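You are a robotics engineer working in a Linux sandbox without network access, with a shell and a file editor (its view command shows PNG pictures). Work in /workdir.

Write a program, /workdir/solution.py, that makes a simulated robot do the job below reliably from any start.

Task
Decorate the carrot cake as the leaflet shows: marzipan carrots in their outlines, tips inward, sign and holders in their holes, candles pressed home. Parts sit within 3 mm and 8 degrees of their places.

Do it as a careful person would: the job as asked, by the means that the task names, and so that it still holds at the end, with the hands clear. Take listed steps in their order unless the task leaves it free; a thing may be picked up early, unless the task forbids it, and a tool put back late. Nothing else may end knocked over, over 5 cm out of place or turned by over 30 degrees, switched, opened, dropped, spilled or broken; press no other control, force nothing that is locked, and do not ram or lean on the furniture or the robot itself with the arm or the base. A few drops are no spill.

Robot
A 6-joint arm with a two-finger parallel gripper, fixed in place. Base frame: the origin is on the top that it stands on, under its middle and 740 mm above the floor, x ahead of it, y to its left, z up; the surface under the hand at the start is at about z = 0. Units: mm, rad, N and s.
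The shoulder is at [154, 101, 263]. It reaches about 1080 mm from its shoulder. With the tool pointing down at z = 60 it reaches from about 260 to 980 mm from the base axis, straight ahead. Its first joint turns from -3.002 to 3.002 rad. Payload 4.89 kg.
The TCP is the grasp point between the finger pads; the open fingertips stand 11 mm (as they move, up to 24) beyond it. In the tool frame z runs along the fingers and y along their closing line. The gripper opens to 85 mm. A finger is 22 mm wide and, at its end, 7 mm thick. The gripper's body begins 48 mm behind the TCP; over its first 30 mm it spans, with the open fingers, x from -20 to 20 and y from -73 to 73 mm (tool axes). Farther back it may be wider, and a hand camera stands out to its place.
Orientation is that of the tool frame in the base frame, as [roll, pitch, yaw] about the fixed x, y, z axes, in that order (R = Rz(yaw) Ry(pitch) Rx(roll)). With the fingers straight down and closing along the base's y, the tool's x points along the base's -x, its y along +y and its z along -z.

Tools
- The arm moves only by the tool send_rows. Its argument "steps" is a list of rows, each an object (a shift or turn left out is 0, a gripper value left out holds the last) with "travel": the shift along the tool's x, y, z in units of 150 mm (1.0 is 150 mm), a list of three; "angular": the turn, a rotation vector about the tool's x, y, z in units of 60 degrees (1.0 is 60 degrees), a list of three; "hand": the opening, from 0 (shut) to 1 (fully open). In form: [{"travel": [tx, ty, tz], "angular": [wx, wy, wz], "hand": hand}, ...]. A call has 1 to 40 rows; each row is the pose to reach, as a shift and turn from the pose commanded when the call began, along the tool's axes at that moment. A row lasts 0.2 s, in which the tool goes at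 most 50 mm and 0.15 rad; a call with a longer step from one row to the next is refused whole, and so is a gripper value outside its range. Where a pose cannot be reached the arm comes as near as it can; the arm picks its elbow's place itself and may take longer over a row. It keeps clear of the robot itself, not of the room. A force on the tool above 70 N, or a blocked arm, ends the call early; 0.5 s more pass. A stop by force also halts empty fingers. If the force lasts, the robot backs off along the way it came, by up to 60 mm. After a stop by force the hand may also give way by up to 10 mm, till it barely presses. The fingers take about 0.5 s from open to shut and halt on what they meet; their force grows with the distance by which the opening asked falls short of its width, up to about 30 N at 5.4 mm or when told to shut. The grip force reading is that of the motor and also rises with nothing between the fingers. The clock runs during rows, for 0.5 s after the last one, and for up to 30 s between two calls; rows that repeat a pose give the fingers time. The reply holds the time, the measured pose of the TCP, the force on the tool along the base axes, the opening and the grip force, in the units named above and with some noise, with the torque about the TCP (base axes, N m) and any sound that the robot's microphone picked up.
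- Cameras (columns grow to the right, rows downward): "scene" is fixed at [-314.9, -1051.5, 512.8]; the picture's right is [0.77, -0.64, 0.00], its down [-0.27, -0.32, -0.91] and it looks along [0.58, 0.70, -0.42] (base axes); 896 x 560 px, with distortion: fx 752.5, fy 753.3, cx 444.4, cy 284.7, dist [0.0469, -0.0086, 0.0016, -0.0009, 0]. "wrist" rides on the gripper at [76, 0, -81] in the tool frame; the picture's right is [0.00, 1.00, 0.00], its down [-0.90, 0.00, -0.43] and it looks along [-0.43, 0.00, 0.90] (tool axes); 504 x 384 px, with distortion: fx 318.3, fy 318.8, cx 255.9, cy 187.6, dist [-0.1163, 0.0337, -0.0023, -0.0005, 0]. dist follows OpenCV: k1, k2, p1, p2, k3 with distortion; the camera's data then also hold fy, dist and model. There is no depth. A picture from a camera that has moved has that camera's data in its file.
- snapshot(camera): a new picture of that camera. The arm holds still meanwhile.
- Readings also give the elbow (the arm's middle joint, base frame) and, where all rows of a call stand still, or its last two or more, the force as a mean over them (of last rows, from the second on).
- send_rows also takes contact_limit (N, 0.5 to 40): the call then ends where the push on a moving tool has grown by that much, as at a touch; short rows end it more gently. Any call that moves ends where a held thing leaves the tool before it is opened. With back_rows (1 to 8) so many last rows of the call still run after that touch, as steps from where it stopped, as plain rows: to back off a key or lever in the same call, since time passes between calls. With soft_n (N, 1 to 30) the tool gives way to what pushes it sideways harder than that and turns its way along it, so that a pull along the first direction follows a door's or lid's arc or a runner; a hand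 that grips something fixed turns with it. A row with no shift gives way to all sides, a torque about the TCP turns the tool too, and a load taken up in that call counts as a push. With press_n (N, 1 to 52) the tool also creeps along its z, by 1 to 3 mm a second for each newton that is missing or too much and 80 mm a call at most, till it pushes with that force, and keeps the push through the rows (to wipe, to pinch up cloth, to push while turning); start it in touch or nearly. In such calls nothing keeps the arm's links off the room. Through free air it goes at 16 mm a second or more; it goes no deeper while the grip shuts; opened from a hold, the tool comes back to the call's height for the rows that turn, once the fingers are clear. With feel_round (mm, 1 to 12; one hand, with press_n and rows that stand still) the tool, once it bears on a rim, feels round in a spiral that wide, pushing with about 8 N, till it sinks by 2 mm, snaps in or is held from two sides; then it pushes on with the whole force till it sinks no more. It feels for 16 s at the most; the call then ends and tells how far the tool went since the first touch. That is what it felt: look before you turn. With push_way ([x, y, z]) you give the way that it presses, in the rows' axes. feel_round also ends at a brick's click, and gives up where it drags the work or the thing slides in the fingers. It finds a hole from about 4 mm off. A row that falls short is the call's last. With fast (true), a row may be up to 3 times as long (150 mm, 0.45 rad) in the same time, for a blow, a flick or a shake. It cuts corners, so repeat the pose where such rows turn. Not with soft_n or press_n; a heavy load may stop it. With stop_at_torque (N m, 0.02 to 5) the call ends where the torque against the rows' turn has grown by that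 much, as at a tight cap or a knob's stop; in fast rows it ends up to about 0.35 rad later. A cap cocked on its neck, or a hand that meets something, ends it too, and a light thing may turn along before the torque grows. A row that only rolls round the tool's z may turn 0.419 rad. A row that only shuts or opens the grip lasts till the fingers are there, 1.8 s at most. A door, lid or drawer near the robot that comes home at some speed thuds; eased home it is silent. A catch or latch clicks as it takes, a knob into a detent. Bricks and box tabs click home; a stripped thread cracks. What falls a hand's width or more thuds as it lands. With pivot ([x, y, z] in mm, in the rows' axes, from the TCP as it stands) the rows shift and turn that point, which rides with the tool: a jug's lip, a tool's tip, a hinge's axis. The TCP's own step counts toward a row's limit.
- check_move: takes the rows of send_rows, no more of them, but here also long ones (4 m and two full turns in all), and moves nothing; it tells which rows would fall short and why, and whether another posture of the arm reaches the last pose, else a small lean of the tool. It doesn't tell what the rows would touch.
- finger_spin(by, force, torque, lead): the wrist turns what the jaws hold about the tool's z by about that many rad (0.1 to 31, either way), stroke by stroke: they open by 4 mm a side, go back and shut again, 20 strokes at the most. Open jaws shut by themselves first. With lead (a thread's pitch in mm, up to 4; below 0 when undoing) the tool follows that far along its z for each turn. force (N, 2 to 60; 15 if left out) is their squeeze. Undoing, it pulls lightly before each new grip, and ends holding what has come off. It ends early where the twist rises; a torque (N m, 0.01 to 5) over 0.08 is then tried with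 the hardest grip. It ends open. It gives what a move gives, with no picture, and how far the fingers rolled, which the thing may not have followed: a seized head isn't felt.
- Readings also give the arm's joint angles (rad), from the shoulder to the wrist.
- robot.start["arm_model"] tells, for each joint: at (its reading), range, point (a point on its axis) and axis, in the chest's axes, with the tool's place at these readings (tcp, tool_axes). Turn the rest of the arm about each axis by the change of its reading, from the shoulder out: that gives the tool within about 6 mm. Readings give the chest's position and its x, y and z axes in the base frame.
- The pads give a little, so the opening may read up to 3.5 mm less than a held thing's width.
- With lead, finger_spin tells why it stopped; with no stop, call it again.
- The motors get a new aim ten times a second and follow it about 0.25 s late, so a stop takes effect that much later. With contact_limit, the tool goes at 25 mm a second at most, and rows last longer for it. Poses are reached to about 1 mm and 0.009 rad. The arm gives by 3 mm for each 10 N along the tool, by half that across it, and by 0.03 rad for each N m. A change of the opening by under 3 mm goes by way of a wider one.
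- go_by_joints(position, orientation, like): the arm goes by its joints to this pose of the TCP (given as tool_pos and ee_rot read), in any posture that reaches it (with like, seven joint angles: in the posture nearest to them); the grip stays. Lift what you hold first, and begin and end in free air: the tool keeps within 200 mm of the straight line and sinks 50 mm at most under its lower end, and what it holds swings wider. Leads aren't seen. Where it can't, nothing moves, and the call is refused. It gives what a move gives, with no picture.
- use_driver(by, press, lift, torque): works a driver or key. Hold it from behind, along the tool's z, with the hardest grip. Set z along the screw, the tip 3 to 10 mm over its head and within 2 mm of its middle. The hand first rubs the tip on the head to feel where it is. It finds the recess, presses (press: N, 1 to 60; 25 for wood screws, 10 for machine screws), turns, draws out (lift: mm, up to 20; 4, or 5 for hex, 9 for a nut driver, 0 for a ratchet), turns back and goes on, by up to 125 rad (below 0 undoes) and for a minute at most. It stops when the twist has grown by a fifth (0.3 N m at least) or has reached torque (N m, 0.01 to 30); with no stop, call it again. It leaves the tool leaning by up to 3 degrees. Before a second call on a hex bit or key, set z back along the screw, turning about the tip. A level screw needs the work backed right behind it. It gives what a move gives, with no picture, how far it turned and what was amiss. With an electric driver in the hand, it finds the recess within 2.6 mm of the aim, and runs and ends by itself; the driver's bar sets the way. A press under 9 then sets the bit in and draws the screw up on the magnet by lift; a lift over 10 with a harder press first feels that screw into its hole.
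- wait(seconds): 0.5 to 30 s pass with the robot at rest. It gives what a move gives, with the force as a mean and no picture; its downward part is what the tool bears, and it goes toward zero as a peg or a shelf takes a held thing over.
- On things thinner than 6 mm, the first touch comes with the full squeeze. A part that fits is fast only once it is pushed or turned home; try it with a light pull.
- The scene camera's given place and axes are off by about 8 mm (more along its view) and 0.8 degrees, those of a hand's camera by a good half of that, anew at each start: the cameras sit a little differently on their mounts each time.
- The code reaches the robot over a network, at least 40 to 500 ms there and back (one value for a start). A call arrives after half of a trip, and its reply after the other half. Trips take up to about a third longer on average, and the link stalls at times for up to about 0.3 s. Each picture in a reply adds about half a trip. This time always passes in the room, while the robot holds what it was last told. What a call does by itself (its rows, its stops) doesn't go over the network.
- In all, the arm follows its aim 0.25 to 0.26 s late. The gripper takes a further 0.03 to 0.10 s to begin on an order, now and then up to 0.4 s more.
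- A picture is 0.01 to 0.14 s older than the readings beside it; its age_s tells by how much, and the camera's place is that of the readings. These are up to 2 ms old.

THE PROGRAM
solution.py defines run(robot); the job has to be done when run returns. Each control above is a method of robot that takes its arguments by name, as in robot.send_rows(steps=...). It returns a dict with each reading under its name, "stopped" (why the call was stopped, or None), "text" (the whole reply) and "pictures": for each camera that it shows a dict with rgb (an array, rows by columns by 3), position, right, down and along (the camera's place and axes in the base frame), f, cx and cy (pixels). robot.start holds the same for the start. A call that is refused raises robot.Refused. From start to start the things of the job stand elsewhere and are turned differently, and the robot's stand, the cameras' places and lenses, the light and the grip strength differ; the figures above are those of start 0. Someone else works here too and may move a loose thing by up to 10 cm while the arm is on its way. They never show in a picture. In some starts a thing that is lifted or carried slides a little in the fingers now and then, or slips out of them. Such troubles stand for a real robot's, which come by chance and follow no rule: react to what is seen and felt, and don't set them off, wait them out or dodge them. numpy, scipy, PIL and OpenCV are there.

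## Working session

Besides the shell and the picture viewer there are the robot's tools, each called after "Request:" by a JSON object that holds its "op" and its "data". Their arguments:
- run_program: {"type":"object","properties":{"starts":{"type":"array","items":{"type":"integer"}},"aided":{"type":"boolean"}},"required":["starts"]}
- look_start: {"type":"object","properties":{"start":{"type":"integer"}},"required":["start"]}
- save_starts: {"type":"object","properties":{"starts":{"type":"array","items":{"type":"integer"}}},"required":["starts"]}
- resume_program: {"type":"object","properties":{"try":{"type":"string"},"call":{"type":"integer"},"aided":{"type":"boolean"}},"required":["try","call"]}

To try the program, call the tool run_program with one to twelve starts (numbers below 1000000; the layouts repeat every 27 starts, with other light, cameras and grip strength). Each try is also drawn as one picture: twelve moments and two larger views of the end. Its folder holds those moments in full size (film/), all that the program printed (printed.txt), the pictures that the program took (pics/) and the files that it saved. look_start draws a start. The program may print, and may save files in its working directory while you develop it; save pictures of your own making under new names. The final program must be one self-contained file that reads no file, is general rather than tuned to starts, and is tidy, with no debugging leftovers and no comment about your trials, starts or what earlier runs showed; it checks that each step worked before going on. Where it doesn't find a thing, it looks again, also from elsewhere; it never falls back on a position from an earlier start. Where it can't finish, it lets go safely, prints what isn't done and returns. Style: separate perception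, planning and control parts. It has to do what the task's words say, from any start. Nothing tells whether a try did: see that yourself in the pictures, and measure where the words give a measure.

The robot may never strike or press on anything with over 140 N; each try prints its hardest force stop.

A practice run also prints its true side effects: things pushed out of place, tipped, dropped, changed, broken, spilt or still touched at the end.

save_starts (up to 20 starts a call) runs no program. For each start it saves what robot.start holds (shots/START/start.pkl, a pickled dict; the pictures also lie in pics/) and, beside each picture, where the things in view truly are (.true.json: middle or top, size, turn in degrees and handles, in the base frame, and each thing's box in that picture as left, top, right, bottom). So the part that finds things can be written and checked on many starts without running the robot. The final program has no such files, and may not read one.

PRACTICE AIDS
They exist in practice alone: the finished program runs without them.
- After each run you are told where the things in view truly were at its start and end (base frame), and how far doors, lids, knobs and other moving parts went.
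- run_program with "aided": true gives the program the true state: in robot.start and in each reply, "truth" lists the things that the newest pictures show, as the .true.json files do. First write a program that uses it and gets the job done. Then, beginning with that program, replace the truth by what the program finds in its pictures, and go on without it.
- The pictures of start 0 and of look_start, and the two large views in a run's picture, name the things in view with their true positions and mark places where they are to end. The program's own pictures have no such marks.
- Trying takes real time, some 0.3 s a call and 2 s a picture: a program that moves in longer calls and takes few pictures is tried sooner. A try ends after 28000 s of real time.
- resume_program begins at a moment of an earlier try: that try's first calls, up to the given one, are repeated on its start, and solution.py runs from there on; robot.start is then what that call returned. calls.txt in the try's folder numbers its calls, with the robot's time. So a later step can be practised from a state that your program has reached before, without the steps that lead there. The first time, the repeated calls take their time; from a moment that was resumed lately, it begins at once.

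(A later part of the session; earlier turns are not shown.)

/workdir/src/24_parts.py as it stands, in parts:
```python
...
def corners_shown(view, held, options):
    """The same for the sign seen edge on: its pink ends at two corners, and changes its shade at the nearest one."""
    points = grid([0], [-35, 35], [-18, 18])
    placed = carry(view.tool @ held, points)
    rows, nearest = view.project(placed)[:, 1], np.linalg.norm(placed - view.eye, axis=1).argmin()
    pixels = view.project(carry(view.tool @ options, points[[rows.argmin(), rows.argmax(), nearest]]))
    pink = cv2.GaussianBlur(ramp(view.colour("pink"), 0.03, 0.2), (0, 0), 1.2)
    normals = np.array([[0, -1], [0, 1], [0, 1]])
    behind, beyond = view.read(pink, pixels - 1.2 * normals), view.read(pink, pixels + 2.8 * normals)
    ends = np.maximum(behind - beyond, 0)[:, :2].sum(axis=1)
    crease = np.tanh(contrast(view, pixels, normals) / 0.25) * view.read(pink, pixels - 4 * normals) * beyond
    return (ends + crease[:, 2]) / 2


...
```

```bash
cd /workdir && sed -i 's/pixels - 1.2 \* normals), view.read(pink, pixels + 2.8 \* normals)/pixels - 2.6 * normals), view.read(pink, pixels + 1.4 * normals)/' src/24_parts.py && ./py dev/t_sign.py | cut -c1-70; cat src/17_world.py src/50_scout.py
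```

```text
0 40 [ 0.3 -0.6  0. ] est [0. 0. 0.] foot err [-0.3  0.6] truth-true [
1 40 [ 5.2 -1.1 12.9] est [ 4.6 -0.5 12. ] foot err [-1.4  0.7] truth-
2 40 [-5.3  0.7  7.8] est [-5.   0.5  7.5] foot err [ 0.1 -0.2] truth-
3 40 [4.6 2.3 8.1] est [4.  2.5 7.5] foot err [-1.2  0.3] truth-true [
4 40 [  4.2   2.9 -12.9] est [  2.4   4.5 -15. ] foot err [-3.6  1.1] 
5 40 [ -4.   -3.5 -12.2] est [ -4.1  -3.  -12. ] foot err [0.2 0.5] tr
6 40 [ -4.4  -2.7 -10.9] est [ -5.1  -2.  -11.2] foot err [-0.9  0.6] 
7 40 [ 4.3 -1.3  9.6] est [ 4.  -1.5  9. ] foot err [-0.9 -0.1] truth-
8 40 [-2.3  4.4  6. ] est [-2.  4.  6.] foot err [ 0.3 -0.4] truth-tru
9 7 [-0.  -0.4  0. ] est [0. 0. 0.] foot err [0.  0.4] truth-true [ 0.
10 7 [ -3.2  -3.4 -10.1] est [-3.5 -3.5 -9.8] foot err [-0. -0.] truth
11 7 [-1.  -4.9 -8.8] est [-2.  -4.  -9.8] foot err [-1.8  0.8] truth-
12 7 [-2.4  4.2 11.7] est [-2.4  4.  12. ] foot err [ 0.2 -0.2] truth-
13 7 [ 5.2 -1.1  9.9] est [ 4.5 -0.   9. ] foot err [-1.4  1.3] truth-
14 7 [4.5 0.7 8.4] est [3.5 1.5 7.5] foot err [-1.8  0.9] truth-true [
15 7 [ -4.7   2.2 -11.8] est [ -5.1   2.5 -11.2] foot err [0.1 0.4] tr
16 7 [-4.5  2.2 -7.3] est [-5.   2.  -7.5] foot err [-0.7 -0.2] truth-
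17 7 [ -1.    4.9 -10.7] est [ -2.1   6.  -11.2] foot err [-1.5  1. ] 
18 2 [0.4 0.1 0. ] est [0. 0. 0.] foot err [-0.4 -0.1] truth-true [-0.
19 2 [ -2.1   4.3 -12.7] est [ 3.1 -5.  17.2] foot err [ 31.9 -10.4] t
20 2 [-3.9 -3.9 -5.3] est [ 5.5  1.5 -4.5] foot err [10.   5.4] truth-
21 105 [ 0. -0.  0.] est [0. 0. 0.] foot err [-0.  0.] truth-true [-0.
22 105 [ 2.8 -3.9  6.2] est [10.   6.   0.8] foot err [ 2.3 10.2] trut


@dataclass(eq=False)
class Part:
    """A thing to put on the cake. Its seat is the place on the cake in which it was seen to sit."""

    kind: Kind
    pose: np.ndarray
    seat: int = None
    sure: bool = True
    failures: int = 0
    tried: tuple = ()       # the tool's poses in which it has been pinched or shoved

    @property
    def position(self):
        return self.pose[:3, 3]


@dataclass
class World:
    """What is known of the things on the table; the pose of the held one is in the tool's frame."""

    board: np.ndarray = None
    cake: np.ndarray = None
    parts: list = field(default_factory=list)
    held: Part = None

    def loose(self, kind):
        return [part for part in self.parts if part.kind is kind and part.seat is None]

    def seated(self, kind=None):
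        return [part for part in self.parts if kind in (None, part.kind) and part.seat is not None]

    def lacking(self):
        """The kinds of the things that the cake still lacks, one by one in the leaflet's order."""
        return [kind for kind in LEAFLET_ORDER for _ in self.free_seats(kind)]

    def move_cake(self, pose):
        for part in self.seated():
            part.pose = pose @ inverse(self.cake) @ part.pose
        self.cake = pose

    def move_board(self, pose):
        """Takes note that the board has moved, and with it all that is on it."""
        move = pose @ inverse(self.board)
        riders = [part for part in self.parts if part.seat is None
                  and within(carry(inverse(self.board), part.position)[:2], -BOARD_HALF, BOARD_HALF)]
        for part in riders:
            part.pose = move @ part.pose
        self.move_cake(move @ self.cake)
        self.board = pose

    def free_seats(self, kind):
        return sorted(set(range(len(kind.seats))) - {part.seat for part in self.seated(kind)})

    def sockets(self, kind):
        """The poses in which a loose thing may stand in a hole."""
        seats = [self.cake @ kind.seats[seat] for seat in self.free_seats(kind) if kind.depth]
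        return seats + [self.board @ home for home in kind.homes]

    def on_cake(self, part):
        return gap(part.position, self.cake[:3, 3]) < 85

    def put_in(self, part, seat):
        """Takes note that a thing is in a seat; if that was the last one, any more of its kind were mistaken."""
        self.parts.append(replace(part, pose=self.cake @ part.kind.seats[seat], seat=seat, sure=True))
        self.parts = [other for other in self.parts if other.seat is not None or self.free_seats(other.kind)]

    def forget_unsure(self, near):
        self.parts = [part for part in self.parts if part.sure or gap(part.position, near) > 60]

    def fits_seat(self, kind, pose, seat, proud=2.5):
        """Whether a thing in a pose is in a place on the cake, standing out by `proud` mm at most."""
        off = inverse(self.cake @ kind.seats[seat]) @ pose
        turned = angle_between(off[:3, 2], Z) if kind.round else np.linalg.norm(rotation_vector(off))
        return np.hypot(*off[:2, 3]) < kind.leeway[0] and -4 < off[2, 3] < proud and turned < kind.leeway[1] * DEG

    def seat_under(self, part):
        """The free hole in which a loose thing stands, if it does."""
        return next((seat for seat in self.free_seats(part.kind)
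                     if part.kind.depth and self.fits_seat(part.kind, part.pose, seat, part.kind.depth - 3)), None)

    def fixtures(self):
        board = [] if self.board is None else furniture(self.board)
        cake = [] if self.cake is None else [solid.moved(self.cake) for solid in CAKE_SOLIDS]
        return [TABLE, *board, *cake]

    def solids(self, *without):
        parts = [part for part in self.parts if part not in without]
        return self.fixtures() + [solid.moved(part.pose) for part in parts for solid in part.kind.solids]

    def near(self, kind, point, reach):
        """The known parts of a kind within reach of a point, nearest first."""
        parts = [part for part in self.parts if part.kind is kind and gap(part.position, point) < reach]
        return sorted(parts, key=lambda part: gap(part.position, point))

    def in_sight(self, eyes, points, without=(), skip=2.0, margin=-0.3):
        """Whether the lines from points toward eyes are free, but for their first `skip` mm."""
        steps = skip + np.linspace(0, 11.5, 18)[:, None] ** 2
        lines = points[..., None, :] + unit(eyes - points)[..., None, :] * steps
        unsure = [part for part in self.parts if not part.sure]
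        return clearance(self.solids(*without, *unsure)[1:] + ROBOT_STAND, lines, margin + 1) > margin

    def ground(self, points):
        """The height of the table, board, racks or cake under or over points."""
        levels = np.arange(0, 90.0)
        columns = points[..., None, :] * [1, 1, 0] + levels[:, None] * Z
        inside = [solid.distance(columns) < 0.5 for solid in self.fixtures()]
        return np.max(levels * np.any(inside, axis=0), axis=-1)


class Pilot:
    """Brings the hand from one place to another."""

    def __init__(self, arm, paths):
        self.arm, self.paths, self.world = arm, paths, paths.world

    @property
    def hand(self):
        held = self.world.held
        return Hand(self.arm.opening) if held is None else Hand(self.arm.opening, carry(held.pose, held.kind.skin))

    def way_to(self, goal, then=(), hand=None, without=None):
        """Rows to a pose, if the robot agrees to them and to going on through some more poses; else None."""
        if self.paths.from_refused(self.paths.kinematics.joints(np.array([goal, *then]))[0]).min() < 0:
            return None
        rows = self.paths.route(self.arm.pose, goal, hand or self.hand, without)
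        refused = None if rows is None else self.arm.refusal(rows, then)
        if refused is None:
            return rows
        self.paths.shun(refused)
        return None

    def travel(self, goal, then=()):
        """Goes to a pose if there is a way, and one on through some more poses; tells whether it went."""
        rows = self.way_to(goal, then)
        if rows is not None:
            self.arm.follow(rows)
        return rows is not None

    def get_ready(self):
        """Brings an arm that stands cramped, stretched or in another posture to where it can set out."""
        for _ in range(3):
            if self.paths.is_roomy(self.arm.joints, self.hand):
                return
            for q in self.paths.way_home(self.arm.joints):
                self.arm.swing(self.paths.kinematics.poses(q), q)
        raise Trouble("the arm does not get out of its posture")

    def get_clear(self):
        """Feels the way out of a tight spot, and up from among the things."""
        for _ in range(6):
            ways = (way for way in self.paths.escapes(self.arm.pose, self.hand)
                    if self.arm.refusal(straight(self.arm.pose, shift(way) @ self.arm.pose, 12)) is None)
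            way = next(ways, None)
            if way is None:
                return
            self.arm.feel(way, 5.0, 5.0)

    def narrow(self, opening):
        """Brings the empty fingers to an opening or less, away from anything that they could catch."""
        if opening < self.arm.order:
            if not self.paths.can_flex(self.arm.pose, self.arm.opening, opening):
                self.get_clear()
            self.arm.open(opening)


class Scout:
    """Takes the hand's camera round, and keeps what is known of the world up to date."""

    CALIBRATION_VIEWS = ((190, 5), (170, 35), (250, 35), (170, 35), (220, 35))
    SEARCH_ROUNDS = 3

    def __init__(self, pilot):
        self.pilot, self.arm, self.world = pilot, pilot.arm, pilot.world
        self.mount, self.cast, self.first_view = CAMERA_MOUNT, None, None
        self.cells = grid(*(np.arange(low + 10, high, 20) for low, high in WORK_AREA.T), [0])
        self.looks, self.likeliest = np.zeros(len(self.cells), int), np.array([-40.0, 0, 0])
        self.holder_astray = False

    def view(self):
        view = self.arm.snapshot(self.mount)
        view.cast = view.cast if self.cast is None else self.cast
        return view

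    def look(self, target, distance, **manner):
        """A view of a point, or None if the arm can get to no place from which it shows."""
        hand = self.pilot.hand if self.world.held else Hand(FULL_OPENING)
        for farther in (1, 1.35):
            poses = self.pilot.paths.viewpoints(self.arm.pose, target, distance * farther, hand, self.mount, **manner)
            if any(self.pilot.travel(pose) for pose in islice(poses, 10)):
                if not self.world.held:
                    self.arm.open(FULL_OPENING)
                return self.view()
        return None

    def looks_at(self, target, distance, leans, earlier=(), **manner):
        """Views of a point from different sides."""
        views = []
        for lean in leans:
            views.append(self.look(target, distance, earlier=[*earlier, *views], lean=lean * DEG, **manner))
            if views[-1] is None:
                raise Trouble("the camera cannot get there")
        return views

    # ---- The board, the cake and the camera's own place

    def get_bearings(self, first_overview):
        self.pilot.get_ready()
        self._find_board(first_overview)
        for _ in range(3):
            views = self._calibrate(self._find_cake())
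            if views:
                break
        else:
            raise Trouble("the cake's top does not show clearly")
        self.cast = colour_cast(views, self.world.board)
        for view in views:
            view.cast = self.cast
        self.world.board = fit_board(views, self.world)[0]
        self.world.parts += [Part(kind, self.world.board @ home) for kind in LEAFLET_ORDER for home in kind.homes]
        for view in views:
            self._notice(view)

    def _find_board(self, overview):
        views = [overview]
        for heading in np.array([0, -45, 45, -80, 80]) * DEG:
            self.world.board = find_board(views)
            if self.world.board is not None:
                view = self.look(carry(self.world.board, [-60, 0, 40]), 350, height=200, lean=10 * DEG)
                if view is not None:
                    view.cast = self.cast = colour_cast([view], self.world.board)
                    self.world.board, count = fit_board([view], self.world)
                    if count > 30:
                        self.first_view = view
                        return
            self.world.board = None
            view = self.look(carry(turn(Z, heading), 500 * X), 440, height=290) or self.arm.overview()
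            view.cast = colour_cast([view])
            views = [*(earlier for earlier in views if earlier.tool is not None), view]
        raise Trouble("the board is nowhere to be seen")

    def track_board(self):
        """Measures the board's pose anew, and takes note if it has moved."""
        views = self.looks_at(carry(self.world.board, [-40, 0, 40]), 350, (10, 25), height=200)
        board, count = fit_board(views, self.world)
        if count > 50 and not alike(board, self.world.board, 2, 0.5 * DEG):
            self.world.move_board(board)

    def _find_cake(self):
        """The cake's rough pose, by wide views over the board."""
        for place in ([-60, 0], [-60, 0], [-150, 150], [-150, -150], [20, 180], [20, -180]):
            target = carry(self.world.board, [*place, 40])
            view, self.first_view = self.first_view or self.look(target, 350, height=200), None
            if view is not None:
                cake, score = spot_cake(view, target, 280)
                if score > 0.1:
                    return cake
        raise Trouble("the cake is nowhere to be seen")

    def _calibrate(self, rough):
        """Measures the camera's mount and the cake's pose together; gives the views, or None if they disagree."""
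        self.world.cake, views, marks = rough, [], []
        for distance, lean in self.CALIBRATION_VIEWS:
            view = self.look(rough[:3, 3], distance, earlier=views, lean=lean * DEG, height=115, varied=True)
            found = view and cake_alone(view, rough[:3, 3])
            if found:
                views.append(view)
                self.world.cake, marks = found[0], marks + found[1]
        if len(views) < 4:
            return None
        _, cake = calibrate(views, marks, self.world.cake)
        marks = cake_marks(views, cake, (), 3)
        mount, cake = calibrate(views, marks, cake)
        if min(support([some for some in marks if some.view is view], cake) for view in views) < 35:
            return None
        self.mount, self.world.cake = mount, cake
        return views

    def _covers(self, view):
        """Convex shapes that may hide the cake's top."""
        things = [(part.kind, part.pose) for part in self.world.seated()]
        things += [(held.kind, view.tool @ held.pose) for held in [self.world.held] if held]
        return [carry(pose, points) for kind, pose in things for _, points in kind.pieces]

    def _cake_in(self, views, guess, spread):
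        """The cake's pose near a guess, if the views bear one out."""
        move = guess @ inverse(self.world.cake)
        covers = [carry(move, points) for points in self._covers(views[-1])]
        cake, marks = fit_cake(views, Belief(guess, spread, guess), covers)
        return cake if support(marks, cake) > 16 * len(views) else None

    def cake_stayed(self, view):
        """Whether a view shows the cake where it was."""
        cake = self._cake_in([view], self.world.cake, [2, 2, 0.3, 0.003, 0.003, 0.03])
        return cake is not None and np.abs(carry(cake, RINGS) - carry(self.world.cake, RINGS)).max() < 1.0

    def track_cake(self):
        """Measures the cake's pose anew, wherever it is now, and gives the views that show it."""
        guess = self.world.cake
        for _ in range(4):
            views = self.looks_at(guess[:3, 3], 200, (20, 20), height=115)
            cake = self._cake_in(views, guess, [3, 3, 1, 0.01, 0.01, 0.03])
            if cake is None:
                cake = self._cake_in(views, spot_cake(views[-1], guess[:3, 3], 120)[0], [10, 10, 6, 0.1, 0.1, 0.1])
            if cake is not None:
                self.world.move_cake(cake)
                return views
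            guess = self._find_cake()
            self.world.move_cake(guess)
        raise Trouble("the cake's top does not show clearly")

    def _in_place(self, part, pose, score, views):
        """Whether views show a thing in its seat. A white holder on white icing shows by hiding its ring."""
        if part.kind is HOLDER:
            return max(ring_shown(view, self.world.cake, HOLDER_HOLES[part.seat]) for view in views) < 0.5
        return score > 0.42 and self.world.fits_seat(part.kind, pose, part.seat)

    def inspect(self):
        """Looks at everything on the cake; what is not in its place counts as loose again."""
        views, doubtful = self.track_cake(), self.world.seated()
        if doubtful and doubtful[-1].kind is CARROT:
            pose, views = self._roll_of(doubtful[-1], views)
            doubtful[-1].pose = pose if is_rolled(pose) else doubtful[-1].pose
        for more in (True, True, False):
            fits = {part: fit_part(views, part.kind, Belief(part.pose, [2, 2, 2, 0.06, 0.06, 0.08]), self.world)
                    for part in doubtful}
            doubtful = [part for part, fit in fits.items() if not self._in_place(part, *fit, views)]
            if not doubtful:
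                return
            if more:
                views = views[-2:] + self.looks_at(doubtful[0].position, 190, (28, 28), views, height=115)
        for part in doubtful:
            print(f"A {part.kind.name} is not in its place.")
            self.expect(part, fits[part][0], sure=fits[part][1] > 0.42)

    # ---- Loose things

    def _sought(self):
        return [kind for kind in LEAFLET_ORDER
                if sum(part.kind is kind and part.sure for part in self.world.parts) < len(kind.seats)]

    def _spot(self, views, kind, *where):
        """Fits of loose things. Icing often looks like a holder, so none is believed on the cake unless one fell there."""
        return [(pose, score) for pose, score in spot_parts(views, kind, self.world, *where)
                if kind is not HOLDER or self.holder_astray or not self.world.on_cake(Part(kind, pose))]

    def _notice(self, view, least_score=0.56):
        """Adds the loose things that a view shows, and marks off the ground that it shows."""
        for kind in self._sought():
            for pose, score in self._spot([view], kind):
                if score > least_score and all(gap(pose[:3, 3], part.position) > 18 for part in self.world.parts):
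                    self.world.parts.append(Part(kind, pose, sure=False))
        points = carry(self.world.board, self.cells + 16 * Z)
        shown = view.read(cv2.erode(view.clear, np.ones((21, 21)), borderValue=0), view.project(points)) > 0.9
        shown &= (np.linalg.norm(view.eye - points, axis=1) < 440) & (angle_between(view.eye - points, Z) < 48 * DEG)
        self.looks += shown & self.world.in_sight(view.eye, points)

    def search(self, kind, count):
        """Looks over the table, least seen parts first, until so many loose things of a kind are known."""
        points = carry(self.world.board, self.cells + 16 * Z)
        walls = [CAKE_SOLIDS[1].moved(self.world.cake), LEAFLET.moved(self.world.board), ROBOT_STAND[1]]
        self.looks[clearance(walls, points[:, None], 1) < 0] = self.SEARCH_ROUNDS
        likely = np.exp(-np.linalg.norm((self.cells - self.likeliest)[:, :2] / [200, 300], axis=1) ** 2)
        apart = np.linalg.norm(self.cells[:, None] - self.cells, axis=-1)
        while len(self.world.loose(kind)) < count and self.looks.min() < self.SEARCH_ROUNDS:
            done = self.looks.min()
            worth = np.exp(-(apart / 130) ** 2) @ (likely * (self.looks == done))
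            cell = np.argmax(worth * (self.looks == done))
            view = self.look(points[cell], 320 - 40 * done, height=125, lean=(8 + 12 * done) * DEG)
            if view is not None:
                self._notice(view, 0.56 - 0.08 * done)
            self.looks[(apart[cell] < 65) & (self.looks == done)] += 1

    def expect(self, part, pose, sure=False):
        """Takes note that a thing is loose, and about here."""
        self.world.parts = [other for other in self.world.parts if other is not part]
        self.world.parts.append(replace(part, pose=pose, seat=None, sure=sure))
        self.looks[:], self.likeliest = 0, carry(inverse(self.world.board), pose[:3, 3])
        self.holder_astray |= part.kind is HOLDER and gap(pose[:2, 3], self.world.cake[:2, 3]) < 105

    def examine(self, part):
        """Measures a loose thing and its neighbours from close by; gives the views, or None if it is gone."""
        tall = part.position[2] - self.world.ground(part.position) > 15
        views = self.looks_at(part.position, 190, (40, 40) if tall and part.kind is not HOLDER else (20, 20), height=55)
        middle = part.position.copy()
        for kind in {part.kind, CARROT, HOLDER} & {*self.world.lacking()}:
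            fits = [fit_part(views, kind, Belief(known.pose, [3, 3, 2, 0.1, 0.1, 0.1]), self.world)
                    for known in self.world.near(kind, middle, 15) if known.sure and known.seat is None]
            fits = [settled(views, kind, *fit, self.world) for fit in fits]
            if kind is not part.kind or not fits or fits[0][1] < 0.6 or kind in (CARROT, HOLDER):
                fits += self._spot(views, kind, middle, 110 if kind is part.kind else 65)
            self._merge(kind, fits, part)
        if part.kind is CARROT and part in self.world.parts:
            part.pose, views = self._roll_of(part, views)
        return views if part in self.world.parts else None

    def _roll_of(self, carrot, views):
        """A carrot's pose with its true side up, as further views from its sides show it; and all the views."""
        with suppress(Trouble):
            views = views + self.looks_at(carrot.position, 175, (50, 50), views, height=55)
        return right_way_up(views, carrot.pose, self.world), views

    def _merge(self, kind, fits, examined):
        """Brings the known things of a kind into line with fresh fits."""
        white_on_white = kind is examined.kind is HOLDER and self.world.on_cake(examined)
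        confirmed, least_score = [], 0.36 if white_on_white else 0.48
        for pose, score in sorted(fits, key=lambda fit: -fit[1]):
            if score > least_score and all(gap(pose[:3, 3], other.position) > 12 for other in confirmed):
                known = [part for part in self.world.near(kind, pose[:3, 3], 25) if part not in confirmed]
                if not known:
                    known = [Part(kind, pose, sure=False)]
                    self.world.parts += known
                if known[0].seat is None:
                    known[0].pose = upright_frame(kind, pose)
                    known[0].sure |= known[0] is examined
                confirmed.append(known[0])
        if examined.kind is kind and examined not in confirmed:
            self.world.parts.remove(examined)
            if examined.sure:
                self.looks[:], self.likeliest = 0, carry(inverse(self.world.board), examined.position)

    def _turn_of(self, part):
        """Sorts loose things: those on the cake first, those that gave trouble last, else by distance."""
        return part.failures - 2 * self.world.on_cake(part), gap(part.position, self.arm.pose[:3, 3])

    def find(self, kind, latest=False):
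        """A loose thing of a kind, or the one that was let go last, freshly measured; and the views of it."""
        count = len(self.world.loose(kind)) if latest else 1
        for _ in range(12):
            self.search(kind, count)
            loose = self.world.loose(kind)
            if not loose:
                break
            part = loose[-1] if latest else min(loose, key=self._turn_of)
            part.failures += 1
            views = self.examine(part)
            if views:
                part.failures -= 1
                return part, views
        raise Missing(f"no further {kind.name} is to be seen")

    def confirm(self, part, views):
        """Refines a thing's pose by a view from where the hand is, and makes sure that it is still there."""
        view = self.view()
        pose, score = fit_part([*views, view], part.kind, Belief(part.pose, [1, 1, 1, 0.05, 0.05, 0.05]),
                               self.world, (1.5, 1))
        alone, _ = fit_part([view], part.kind, Belief(pose, [1, 1, 1, 0.05, 0.05, 0.05]), self.world, (1.5, 1))
        fits = agreement([view], part.kind, alone, self.world)
        if len(fits) > 20 and fits.mean() < 0.35:
            raise Trouble(f"the {part.kind.name} is no longer where it was")
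        pose = settled([*views, view], part.kind, pose, score, self.world)[0]
        part.pose = nearest_spin(part.kind, pose, part.pose)
```

```bash
cd /workdir; cat src/30_plan_arm.py src/32_plan_path.py
```

```text
# ======================================================================================
# Planning
# ======================================================================================


class Kinematics:
    """Closed-form kinematics of the arm in its elbow-up posture."""

    def __init__(self, start):
        model = start["arm_model"]
        joints = [0, 1, 3, 4, 5, 6]
        point, axis = np.array(model["point"])[joints], np.array(model["axis"])[joints]
        self.low, self.high = np.array(model["range"])[joints].T + [[0.06], [-0.06]]
        self.low[4], self.high[4] = 35 * DEG, 142 * DEG
        self.root = point[0] + start["chest position"]
        self.upper_side, self.fore_side, self.wrist_side = (point[[1, 2, 4]] - point[0]) @ axis[1]
        self.upper = np.linalg.norm(np.cross(point[2] - point[1], axis[1]))
        self.fore = gap(point[3], point[2])
        self.wrist = abs((point[5] - point[4]) @ axis[4])
        self.tool = (np.array(model["tcp"]) - point[4]) @ axis[5]

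    @staticmethod
    def _heading(angle):
        """The level unit vectors along and beside the arm's plane."""
        cos, sin, zero = np.cos(angle), np.sin(angle), np.zeros_like(angle)
        return np.stack([cos, sin, zero], axis=-1), np.stack([-sin, cos, zero], axis=-1)

    def joints(self, poses):
        """Joint angles for tool poses, and whether each is in reach."""
        x_axis, z_axis = poses[..., :3, 0], poses[..., :3, 2]
        wrist = poses[..., :3, 3] - self.tool * z_axis - self.root
        side = self.wrist_side / np.maximum(np.hypot(wrist[..., 0], wrist[..., 1]), 1e-6)
        q0 = np.arctan2(wrist[..., 1], wrist[..., 0]) - np.arcsin(np.minimum(side, 1))
        ahead, beside = self._heading(q0)
        q4 = angle_between(z_axis, beside)
        link = unit(np.cross(z_axis, beside))
        end = wrist - self.wrist * link
        out, up = dot(end, ahead), end[..., 2]
        bend = (out ** 2 + up ** 2 - self.upper ** 2 - self.fore ** 2) / (2 * self.upper * self.fore)
        q2 = np.arccos(np.clip(bend, -1, 1))
        q1 = np.arctan2(out, up) - np.arctan2(self.fore * np.sin(q2), self.upper + self.fore * np.cos(q2))
        q3 = q1 + q2 - np.arctan2(-link[..., 2], dot(link, ahead))
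        q5 = np.arctan2(dot(x_axis, np.cross(link, z_axis)), -dot(x_axis, link))
        q = np.stack([q0, q1, q2, q3, q4, q5], axis=-1)
        return q, (side < 0.9) & (bend < 0.97) & np.all((q > self.low) & (q < self.high), axis=-1)

    def _chain(self, q):
        ahead, beside = self._heading(q[..., 0])
        _, q1, q2, q3, q4, q5 = np.moveaxis(q[..., None], -2, 0)
        elbow = self.root + self.upper * (np.sin(q1) * ahead + np.cos(q1) * Z)
        end = elbow + self.fore * (np.sin(q1 + q2) * ahead + np.cos(q1 + q2) * Z)
        link = np.cos(q1 + q2 - q3) * ahead - np.sin(q1 + q2 - q3) * Z
        z_axis = np.sin(q4) * np.cross(beside, link) + np.cos(q4) * beside
        x_axis = np.sin(q5) * np.cross(link, z_axis) - np.cos(q5) * link
        return beside, elbow, end, link, x_axis, z_axis

    def poses(self, q):
        beside, _, end, link, x_axis, z_axis = self._chain(q)
        position = end + self.wrist_side * beside + self.wrist * link + self.tool * z_axis
        return pose_of(np.stack([x_axis, np.cross(z_axis, x_axis), z_axis], axis=-1), position)

    def spheres(self, q):
        """Centres and radii of spheres that cover the links from the upper arm to the wrist."""
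        beside, elbow, end, link, _, z_axis = self._chain(q)
        upper, fore, wrist = (side * beside for side in (self.upper_side, self.fore_side, self.wrist_side))
        centre = end + wrist + self.wrist * link
        limbs = [((self.root + elbow) / 2 + upper, elbow + upper, 58, 4),
                 (elbow + fore, end + fore, 42, 14),
                 (end + fore - 22 * beside, end + wrist, 44, 5),
                 (end + wrist - 22 * link, centre, 44, 4),
                 (centre - 22 * z_axis, centre + 50 * z_axis, 44, 3)]
        centres = np.concatenate([np.linspace(a, b, count, axis=-2) for a, b, _, count in limbs], axis=-2)
        return centres, np.concatenate([np.full(count, radius) for _, _, radius, count in limbs])



class Trouble(Exception):
    """A step did not go as planned."""


class Missing(Exception):
    """A thing that the job needs cannot be found."""


@dataclass
class Hand:
    """The hand's opening and, in the tool's frame, points on what it holds."""

    opening: float
    load: np.ndarray = field(default_factory=lambda: np.zeros((0, 3)))

    @property
    def points(self):
        return np.concatenate([finger_points(round(self.opening)), self.load])

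    @property
    def spheres(self):
        return hand_spheres(round(self.opening))

    def lowest(self, poses, spare=0.0):
        """The height of the lowest point, with some room to spare round all but the fingers."""
        spheres = carry(poses, self.spheres[:, :3])[..., 2] - self.spheres[:, 3] - spare
        return np.minimum(carry(poses, self.points)[..., 2].min(axis=-1), spheres.min(axis=-1))


class Paths:
    """Plans motions of the arm that keep clear of everything in the world."""

    ROW_SHIFT, ROW_TURN = 42.0, 0.12
    TRAVEL_MARGIN = 14.0
    JOINT_EFFORT = np.array([1.5, 1.5, 1.5, 0.8, 0.8, 0.6])
    HOME = np.array([-90, -10, 122, 112, 90, -90]) * DEG

    def __init__(self, kinematics, world):
        self.kinematics, self.world = kinematics, world
        self.random, self.refused = np.random.default_rng(0), []

    def shun(self, pose):
        """Takes note that the robot finds a pose out of reach."""
        self.refused.append(self.kinematics.joints(pose)[0])

    def from_refused(self, q):
        """How well joint angles keep clear of all those that the robot has refused, in about mm."""
        apart = np.abs(q[..., None, :5] - np.reshape(self.refused, (-1, 6))[:, :5]).max(axis=-1)
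        return 4 * (apart.min(axis=-1, initial=np.pi) / DEG - 2.5)

    def slack(self, poses, hand, solids, most=20.0):
        """Free room round fingers, hand and arm beyond what each needs; -inf out of reach."""
        q, reached = self.kinematics.joints(poses)
        centres, radii = self.kinematics.spheres(q)
        bodies = [(carry(poses, hand.points), 0.0, 0.0, 4.0),
                  (carry(poses, hand.spheres[:, :3]), hand.spheres[:, 3], 3.0, 6.0),
                  (centres, radii, 8.0, 8.0)]
        room = np.where(reached, np.minimum(self.from_refused(q), most), -np.inf)
        for points, radius, from_things, from_stand in bodies:
            for group, need in ((solids, from_things), (ROBOT_STAND, from_stand)):
                room = np.minimum(room, clearance(group, points, most + need, radius) - need)
        return room

    def can_flex(self, poses, *openings):
        """Whether the fingers have room to go from one opening to another."""
        swept = np.concatenate([finger_points(round(opening)) for opening in np.linspace(*openings, 6)])
        return clearance(self.world.solids(), carry(poses, swept), 6) > 5

    def effort(self, start, q):
        return np.linalg.norm((q - start) * self.JOINT_EFFORT, axis=-1)

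    def _rows(self, waypoints, fineness=1):
        """Tool poses along straight lines in joint space."""
        rows = []
        for a, b in zip(waypoints, waypoints[1:]):
            poses = self.kinematics.poses(np.linspace(a, b, 9))
            steps = inverse(poses[:-1]) @ poses[1:]
            count = 8 * max(np.linalg.norm(steps[:, :3, 3], axis=1).max() / self.ROW_SHIFT,
                            np.linalg.norm(rotation_vector(steps), axis=1).max() / self.ROW_TURN)
            rows.append(np.linspace(a, b, fineness * int(np.ceil(count)) + 1)[1:])
        return self.kinematics.poses(np.concatenate(rows))

    def _raised(self, pose, hand, solids, height):
        """Joint angles as far above a pose as is free, up to where the hand clears `height`."""
        rise = np.linspace(0, max(height - hand.lowest(pose), 0), 9)
        poses = shift(rise[:, None] * Z) @ pose
        room = self.slack(poses, hand, solids)
        q = self.kinematics.joints(poses)[0]
        free = (room > min(room[0], self.TRAVEL_MARGIN) - 0.5) & (np.abs(q[:, 5] - q[0, 5]) < 1)
        return q[max(np.cumprod(free).sum() - 1, 0)]

    def route(self, start, goal, hand, without=None):
        """Rows from one tool pose to another, over the loose things unless the way is short; or None."""
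        solids, ends = self.world.solids(without), np.stack([start, goal])
        first, last = self.kinematics.joints(ends)[0]
        low = min(hand.lowest(ends).min(), CLUTTER_HEIGHT) - 12
        heights = [0] * (gap(start[:3, 3], goal[:3, 3]) < 160) + [CLUTTER_HEIGHT + 15, 180, 250]
        raised = np.array([[self._raised(end, hand, solids, height) for end in ends] for height in heights])
        tops = self.kinematics.poses(raised)
        top_room = np.maximum(self.slack(tops, hand, solids), -20)
        for attempt in range(100):
            level, spread = attempt % len(heights), 0.6 * np.sqrt(attempt // len(heights) / 25)
            a, b = raised[level]
            vias = [(a + b) / 2 + spread * self.random.normal(size=6) * [0.8, 0.5, 0.5, 1, 1, 0.5]] if spread else []
            poses = self._rows([a, *vias, b], fineness=2)
            from_ends = np.linalg.norm(poses[:, None, :3, 3] - tops[level, :, :3, 3], axis=-1)
            need = (top_room[level] + (0.1 if attempt < 50 else 0.03) * from_ends).min(axis=1)
            if np.all(hand.lowest(poses) > low) and np.all(
                    self.slack(poses, hand, solids) > np.minimum(need, self.TRAVEL_MARGIN) - 1):
                return self._rows([first, a, *vias, b, last])
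        return None

    def is_roomy(self, q, hand):
        """Whether joint angles are of the posture that is planned for, and leave room to set out."""
        pose = self.kinematics.poses(q[None])
        return np.allclose(self.kinematics.joints(pose)[0], q) and self.slack(pose, hand, self.world.solids())[0] > 5

    def way_home(self, q):
        """Joint angles on a way from any posture to HOME. An arm that leans back first swings clear of its post."""
        waypoints = [q, *[np.r_[0, q[1:]]] * int(q[1] < -45 * DEG), self.HOME]
        return np.concatenate([np.linspace(a, b, int(np.abs(b - a).max() / (40 * DEG)) + 2)[1:]
                               for a, b in zip(waypoints, waypoints[1:])])

    def escapes(self, start, hand):
        """Short shifts of the tool that give it more room or bring it over the things, best first."""
        ways = 35 * unit(grid(*[(-1, 0, 1)] * 3))
        poses = shift(ways[:, None] * np.linspace(0, 1, 6)[:, None]) @ start
        room = np.maximum(self.slack(poses, hand, self.world.solids(), self.TRAVEL_MARGIN), -20)
        ease = room + 0.2 * np.minimum(hand.lowest(poses), CLUTTER_HEIGHT + 15)
        gains = np.where(room.min(axis=1) > np.minimum(room[:, 0], 5) - 1, ease[:, -1] - ease[:, 0], 0)
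        return ways[np.argsort(-gains)[:np.sum(gains > 0.5)]]

    def viewpoints(self, start, target, distance, hand, mount, earlier=(), lean=15 * DEG, height=45.0, varied=False):
        """Tool poses from which the hand's camera sees a point, best first.

        They look from about `lean` off the vertical and keep the hand above `height`. They look from
        another side than the earlier views did; `varied` ones also turn and tilt the hand otherwise.
        """
        tilts = [np.eye(4)] + [turn(axis, angle * DEG) for axis in (X, Y) for angle in (-40, -20, 20, 40)]
        spins = turn(Z, np.arange(18) * 20 * DEG)
        tools = (spins[:, None] @ TOOL_DOWN @ np.array(tilts)).reshape(-1, 4, 4)
        aims = unit([[0, -0.1, 1], [-0.28, -0.15, 1], [0.28, -0.15, 1], [0, -0.28, 1]])
        cameras = np.repeat(tools @ mount, len(aims), axis=0)
        rays = (cameras[:, :3, :3] @ np.tile(aims, (len(tools), 1))[..., None])[..., 0]
        cameras[:, :3, 3] = target - distance * rays
        poses = cameras @ inverse(mount)
        q, reached = self.kinematics.joints(poses)
        cost = self.effort(self.kinematics.joints(start)[0], q) + 3 * np.abs(angle_between(rays, -Z) - lean)
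        cost += angle_between(poses[:, :3, 2], -Z) + 0.2 * (np.arange(len(poses)) % len(aims) > 0)
        for view in earlier:
            cost += 14 * np.maximum(38 * DEG - angle_between(rays, target - view.eye), 0)
            if varied:
                cost += 6 * np.maximum(75 * DEG - np.linalg.norm(rotation_vector(inverse(view.tool) @ poses), axis=1), 0)
                cost += 4 * (angle_between(view.tool[2, :3], poses[:, 2, :3]) < 10 * DEG)
        under = [part for part in self.world.parts if part.seat is not None or gap(part.position, target) < 15]
        usable = reached & (hand.lowest(poses) > height)
        usable[usable] = self.world.in_sight(cameras[usable, :3, 3], target + 8 * Z, under, skip=25, margin=6)
        order, solids = np.flatnonzero(usable)[np.argsort(cost[usable])], self.world.solids()
        for batch in filter(len, np.array_split(poses[order], len(order) // 40 + 1)):
            yield from batch[(self.slack(batch, hand, solids) > self.TRAVEL_MARGIN) & self.can_flex(batch, 0, FULL_OPENING)]
```

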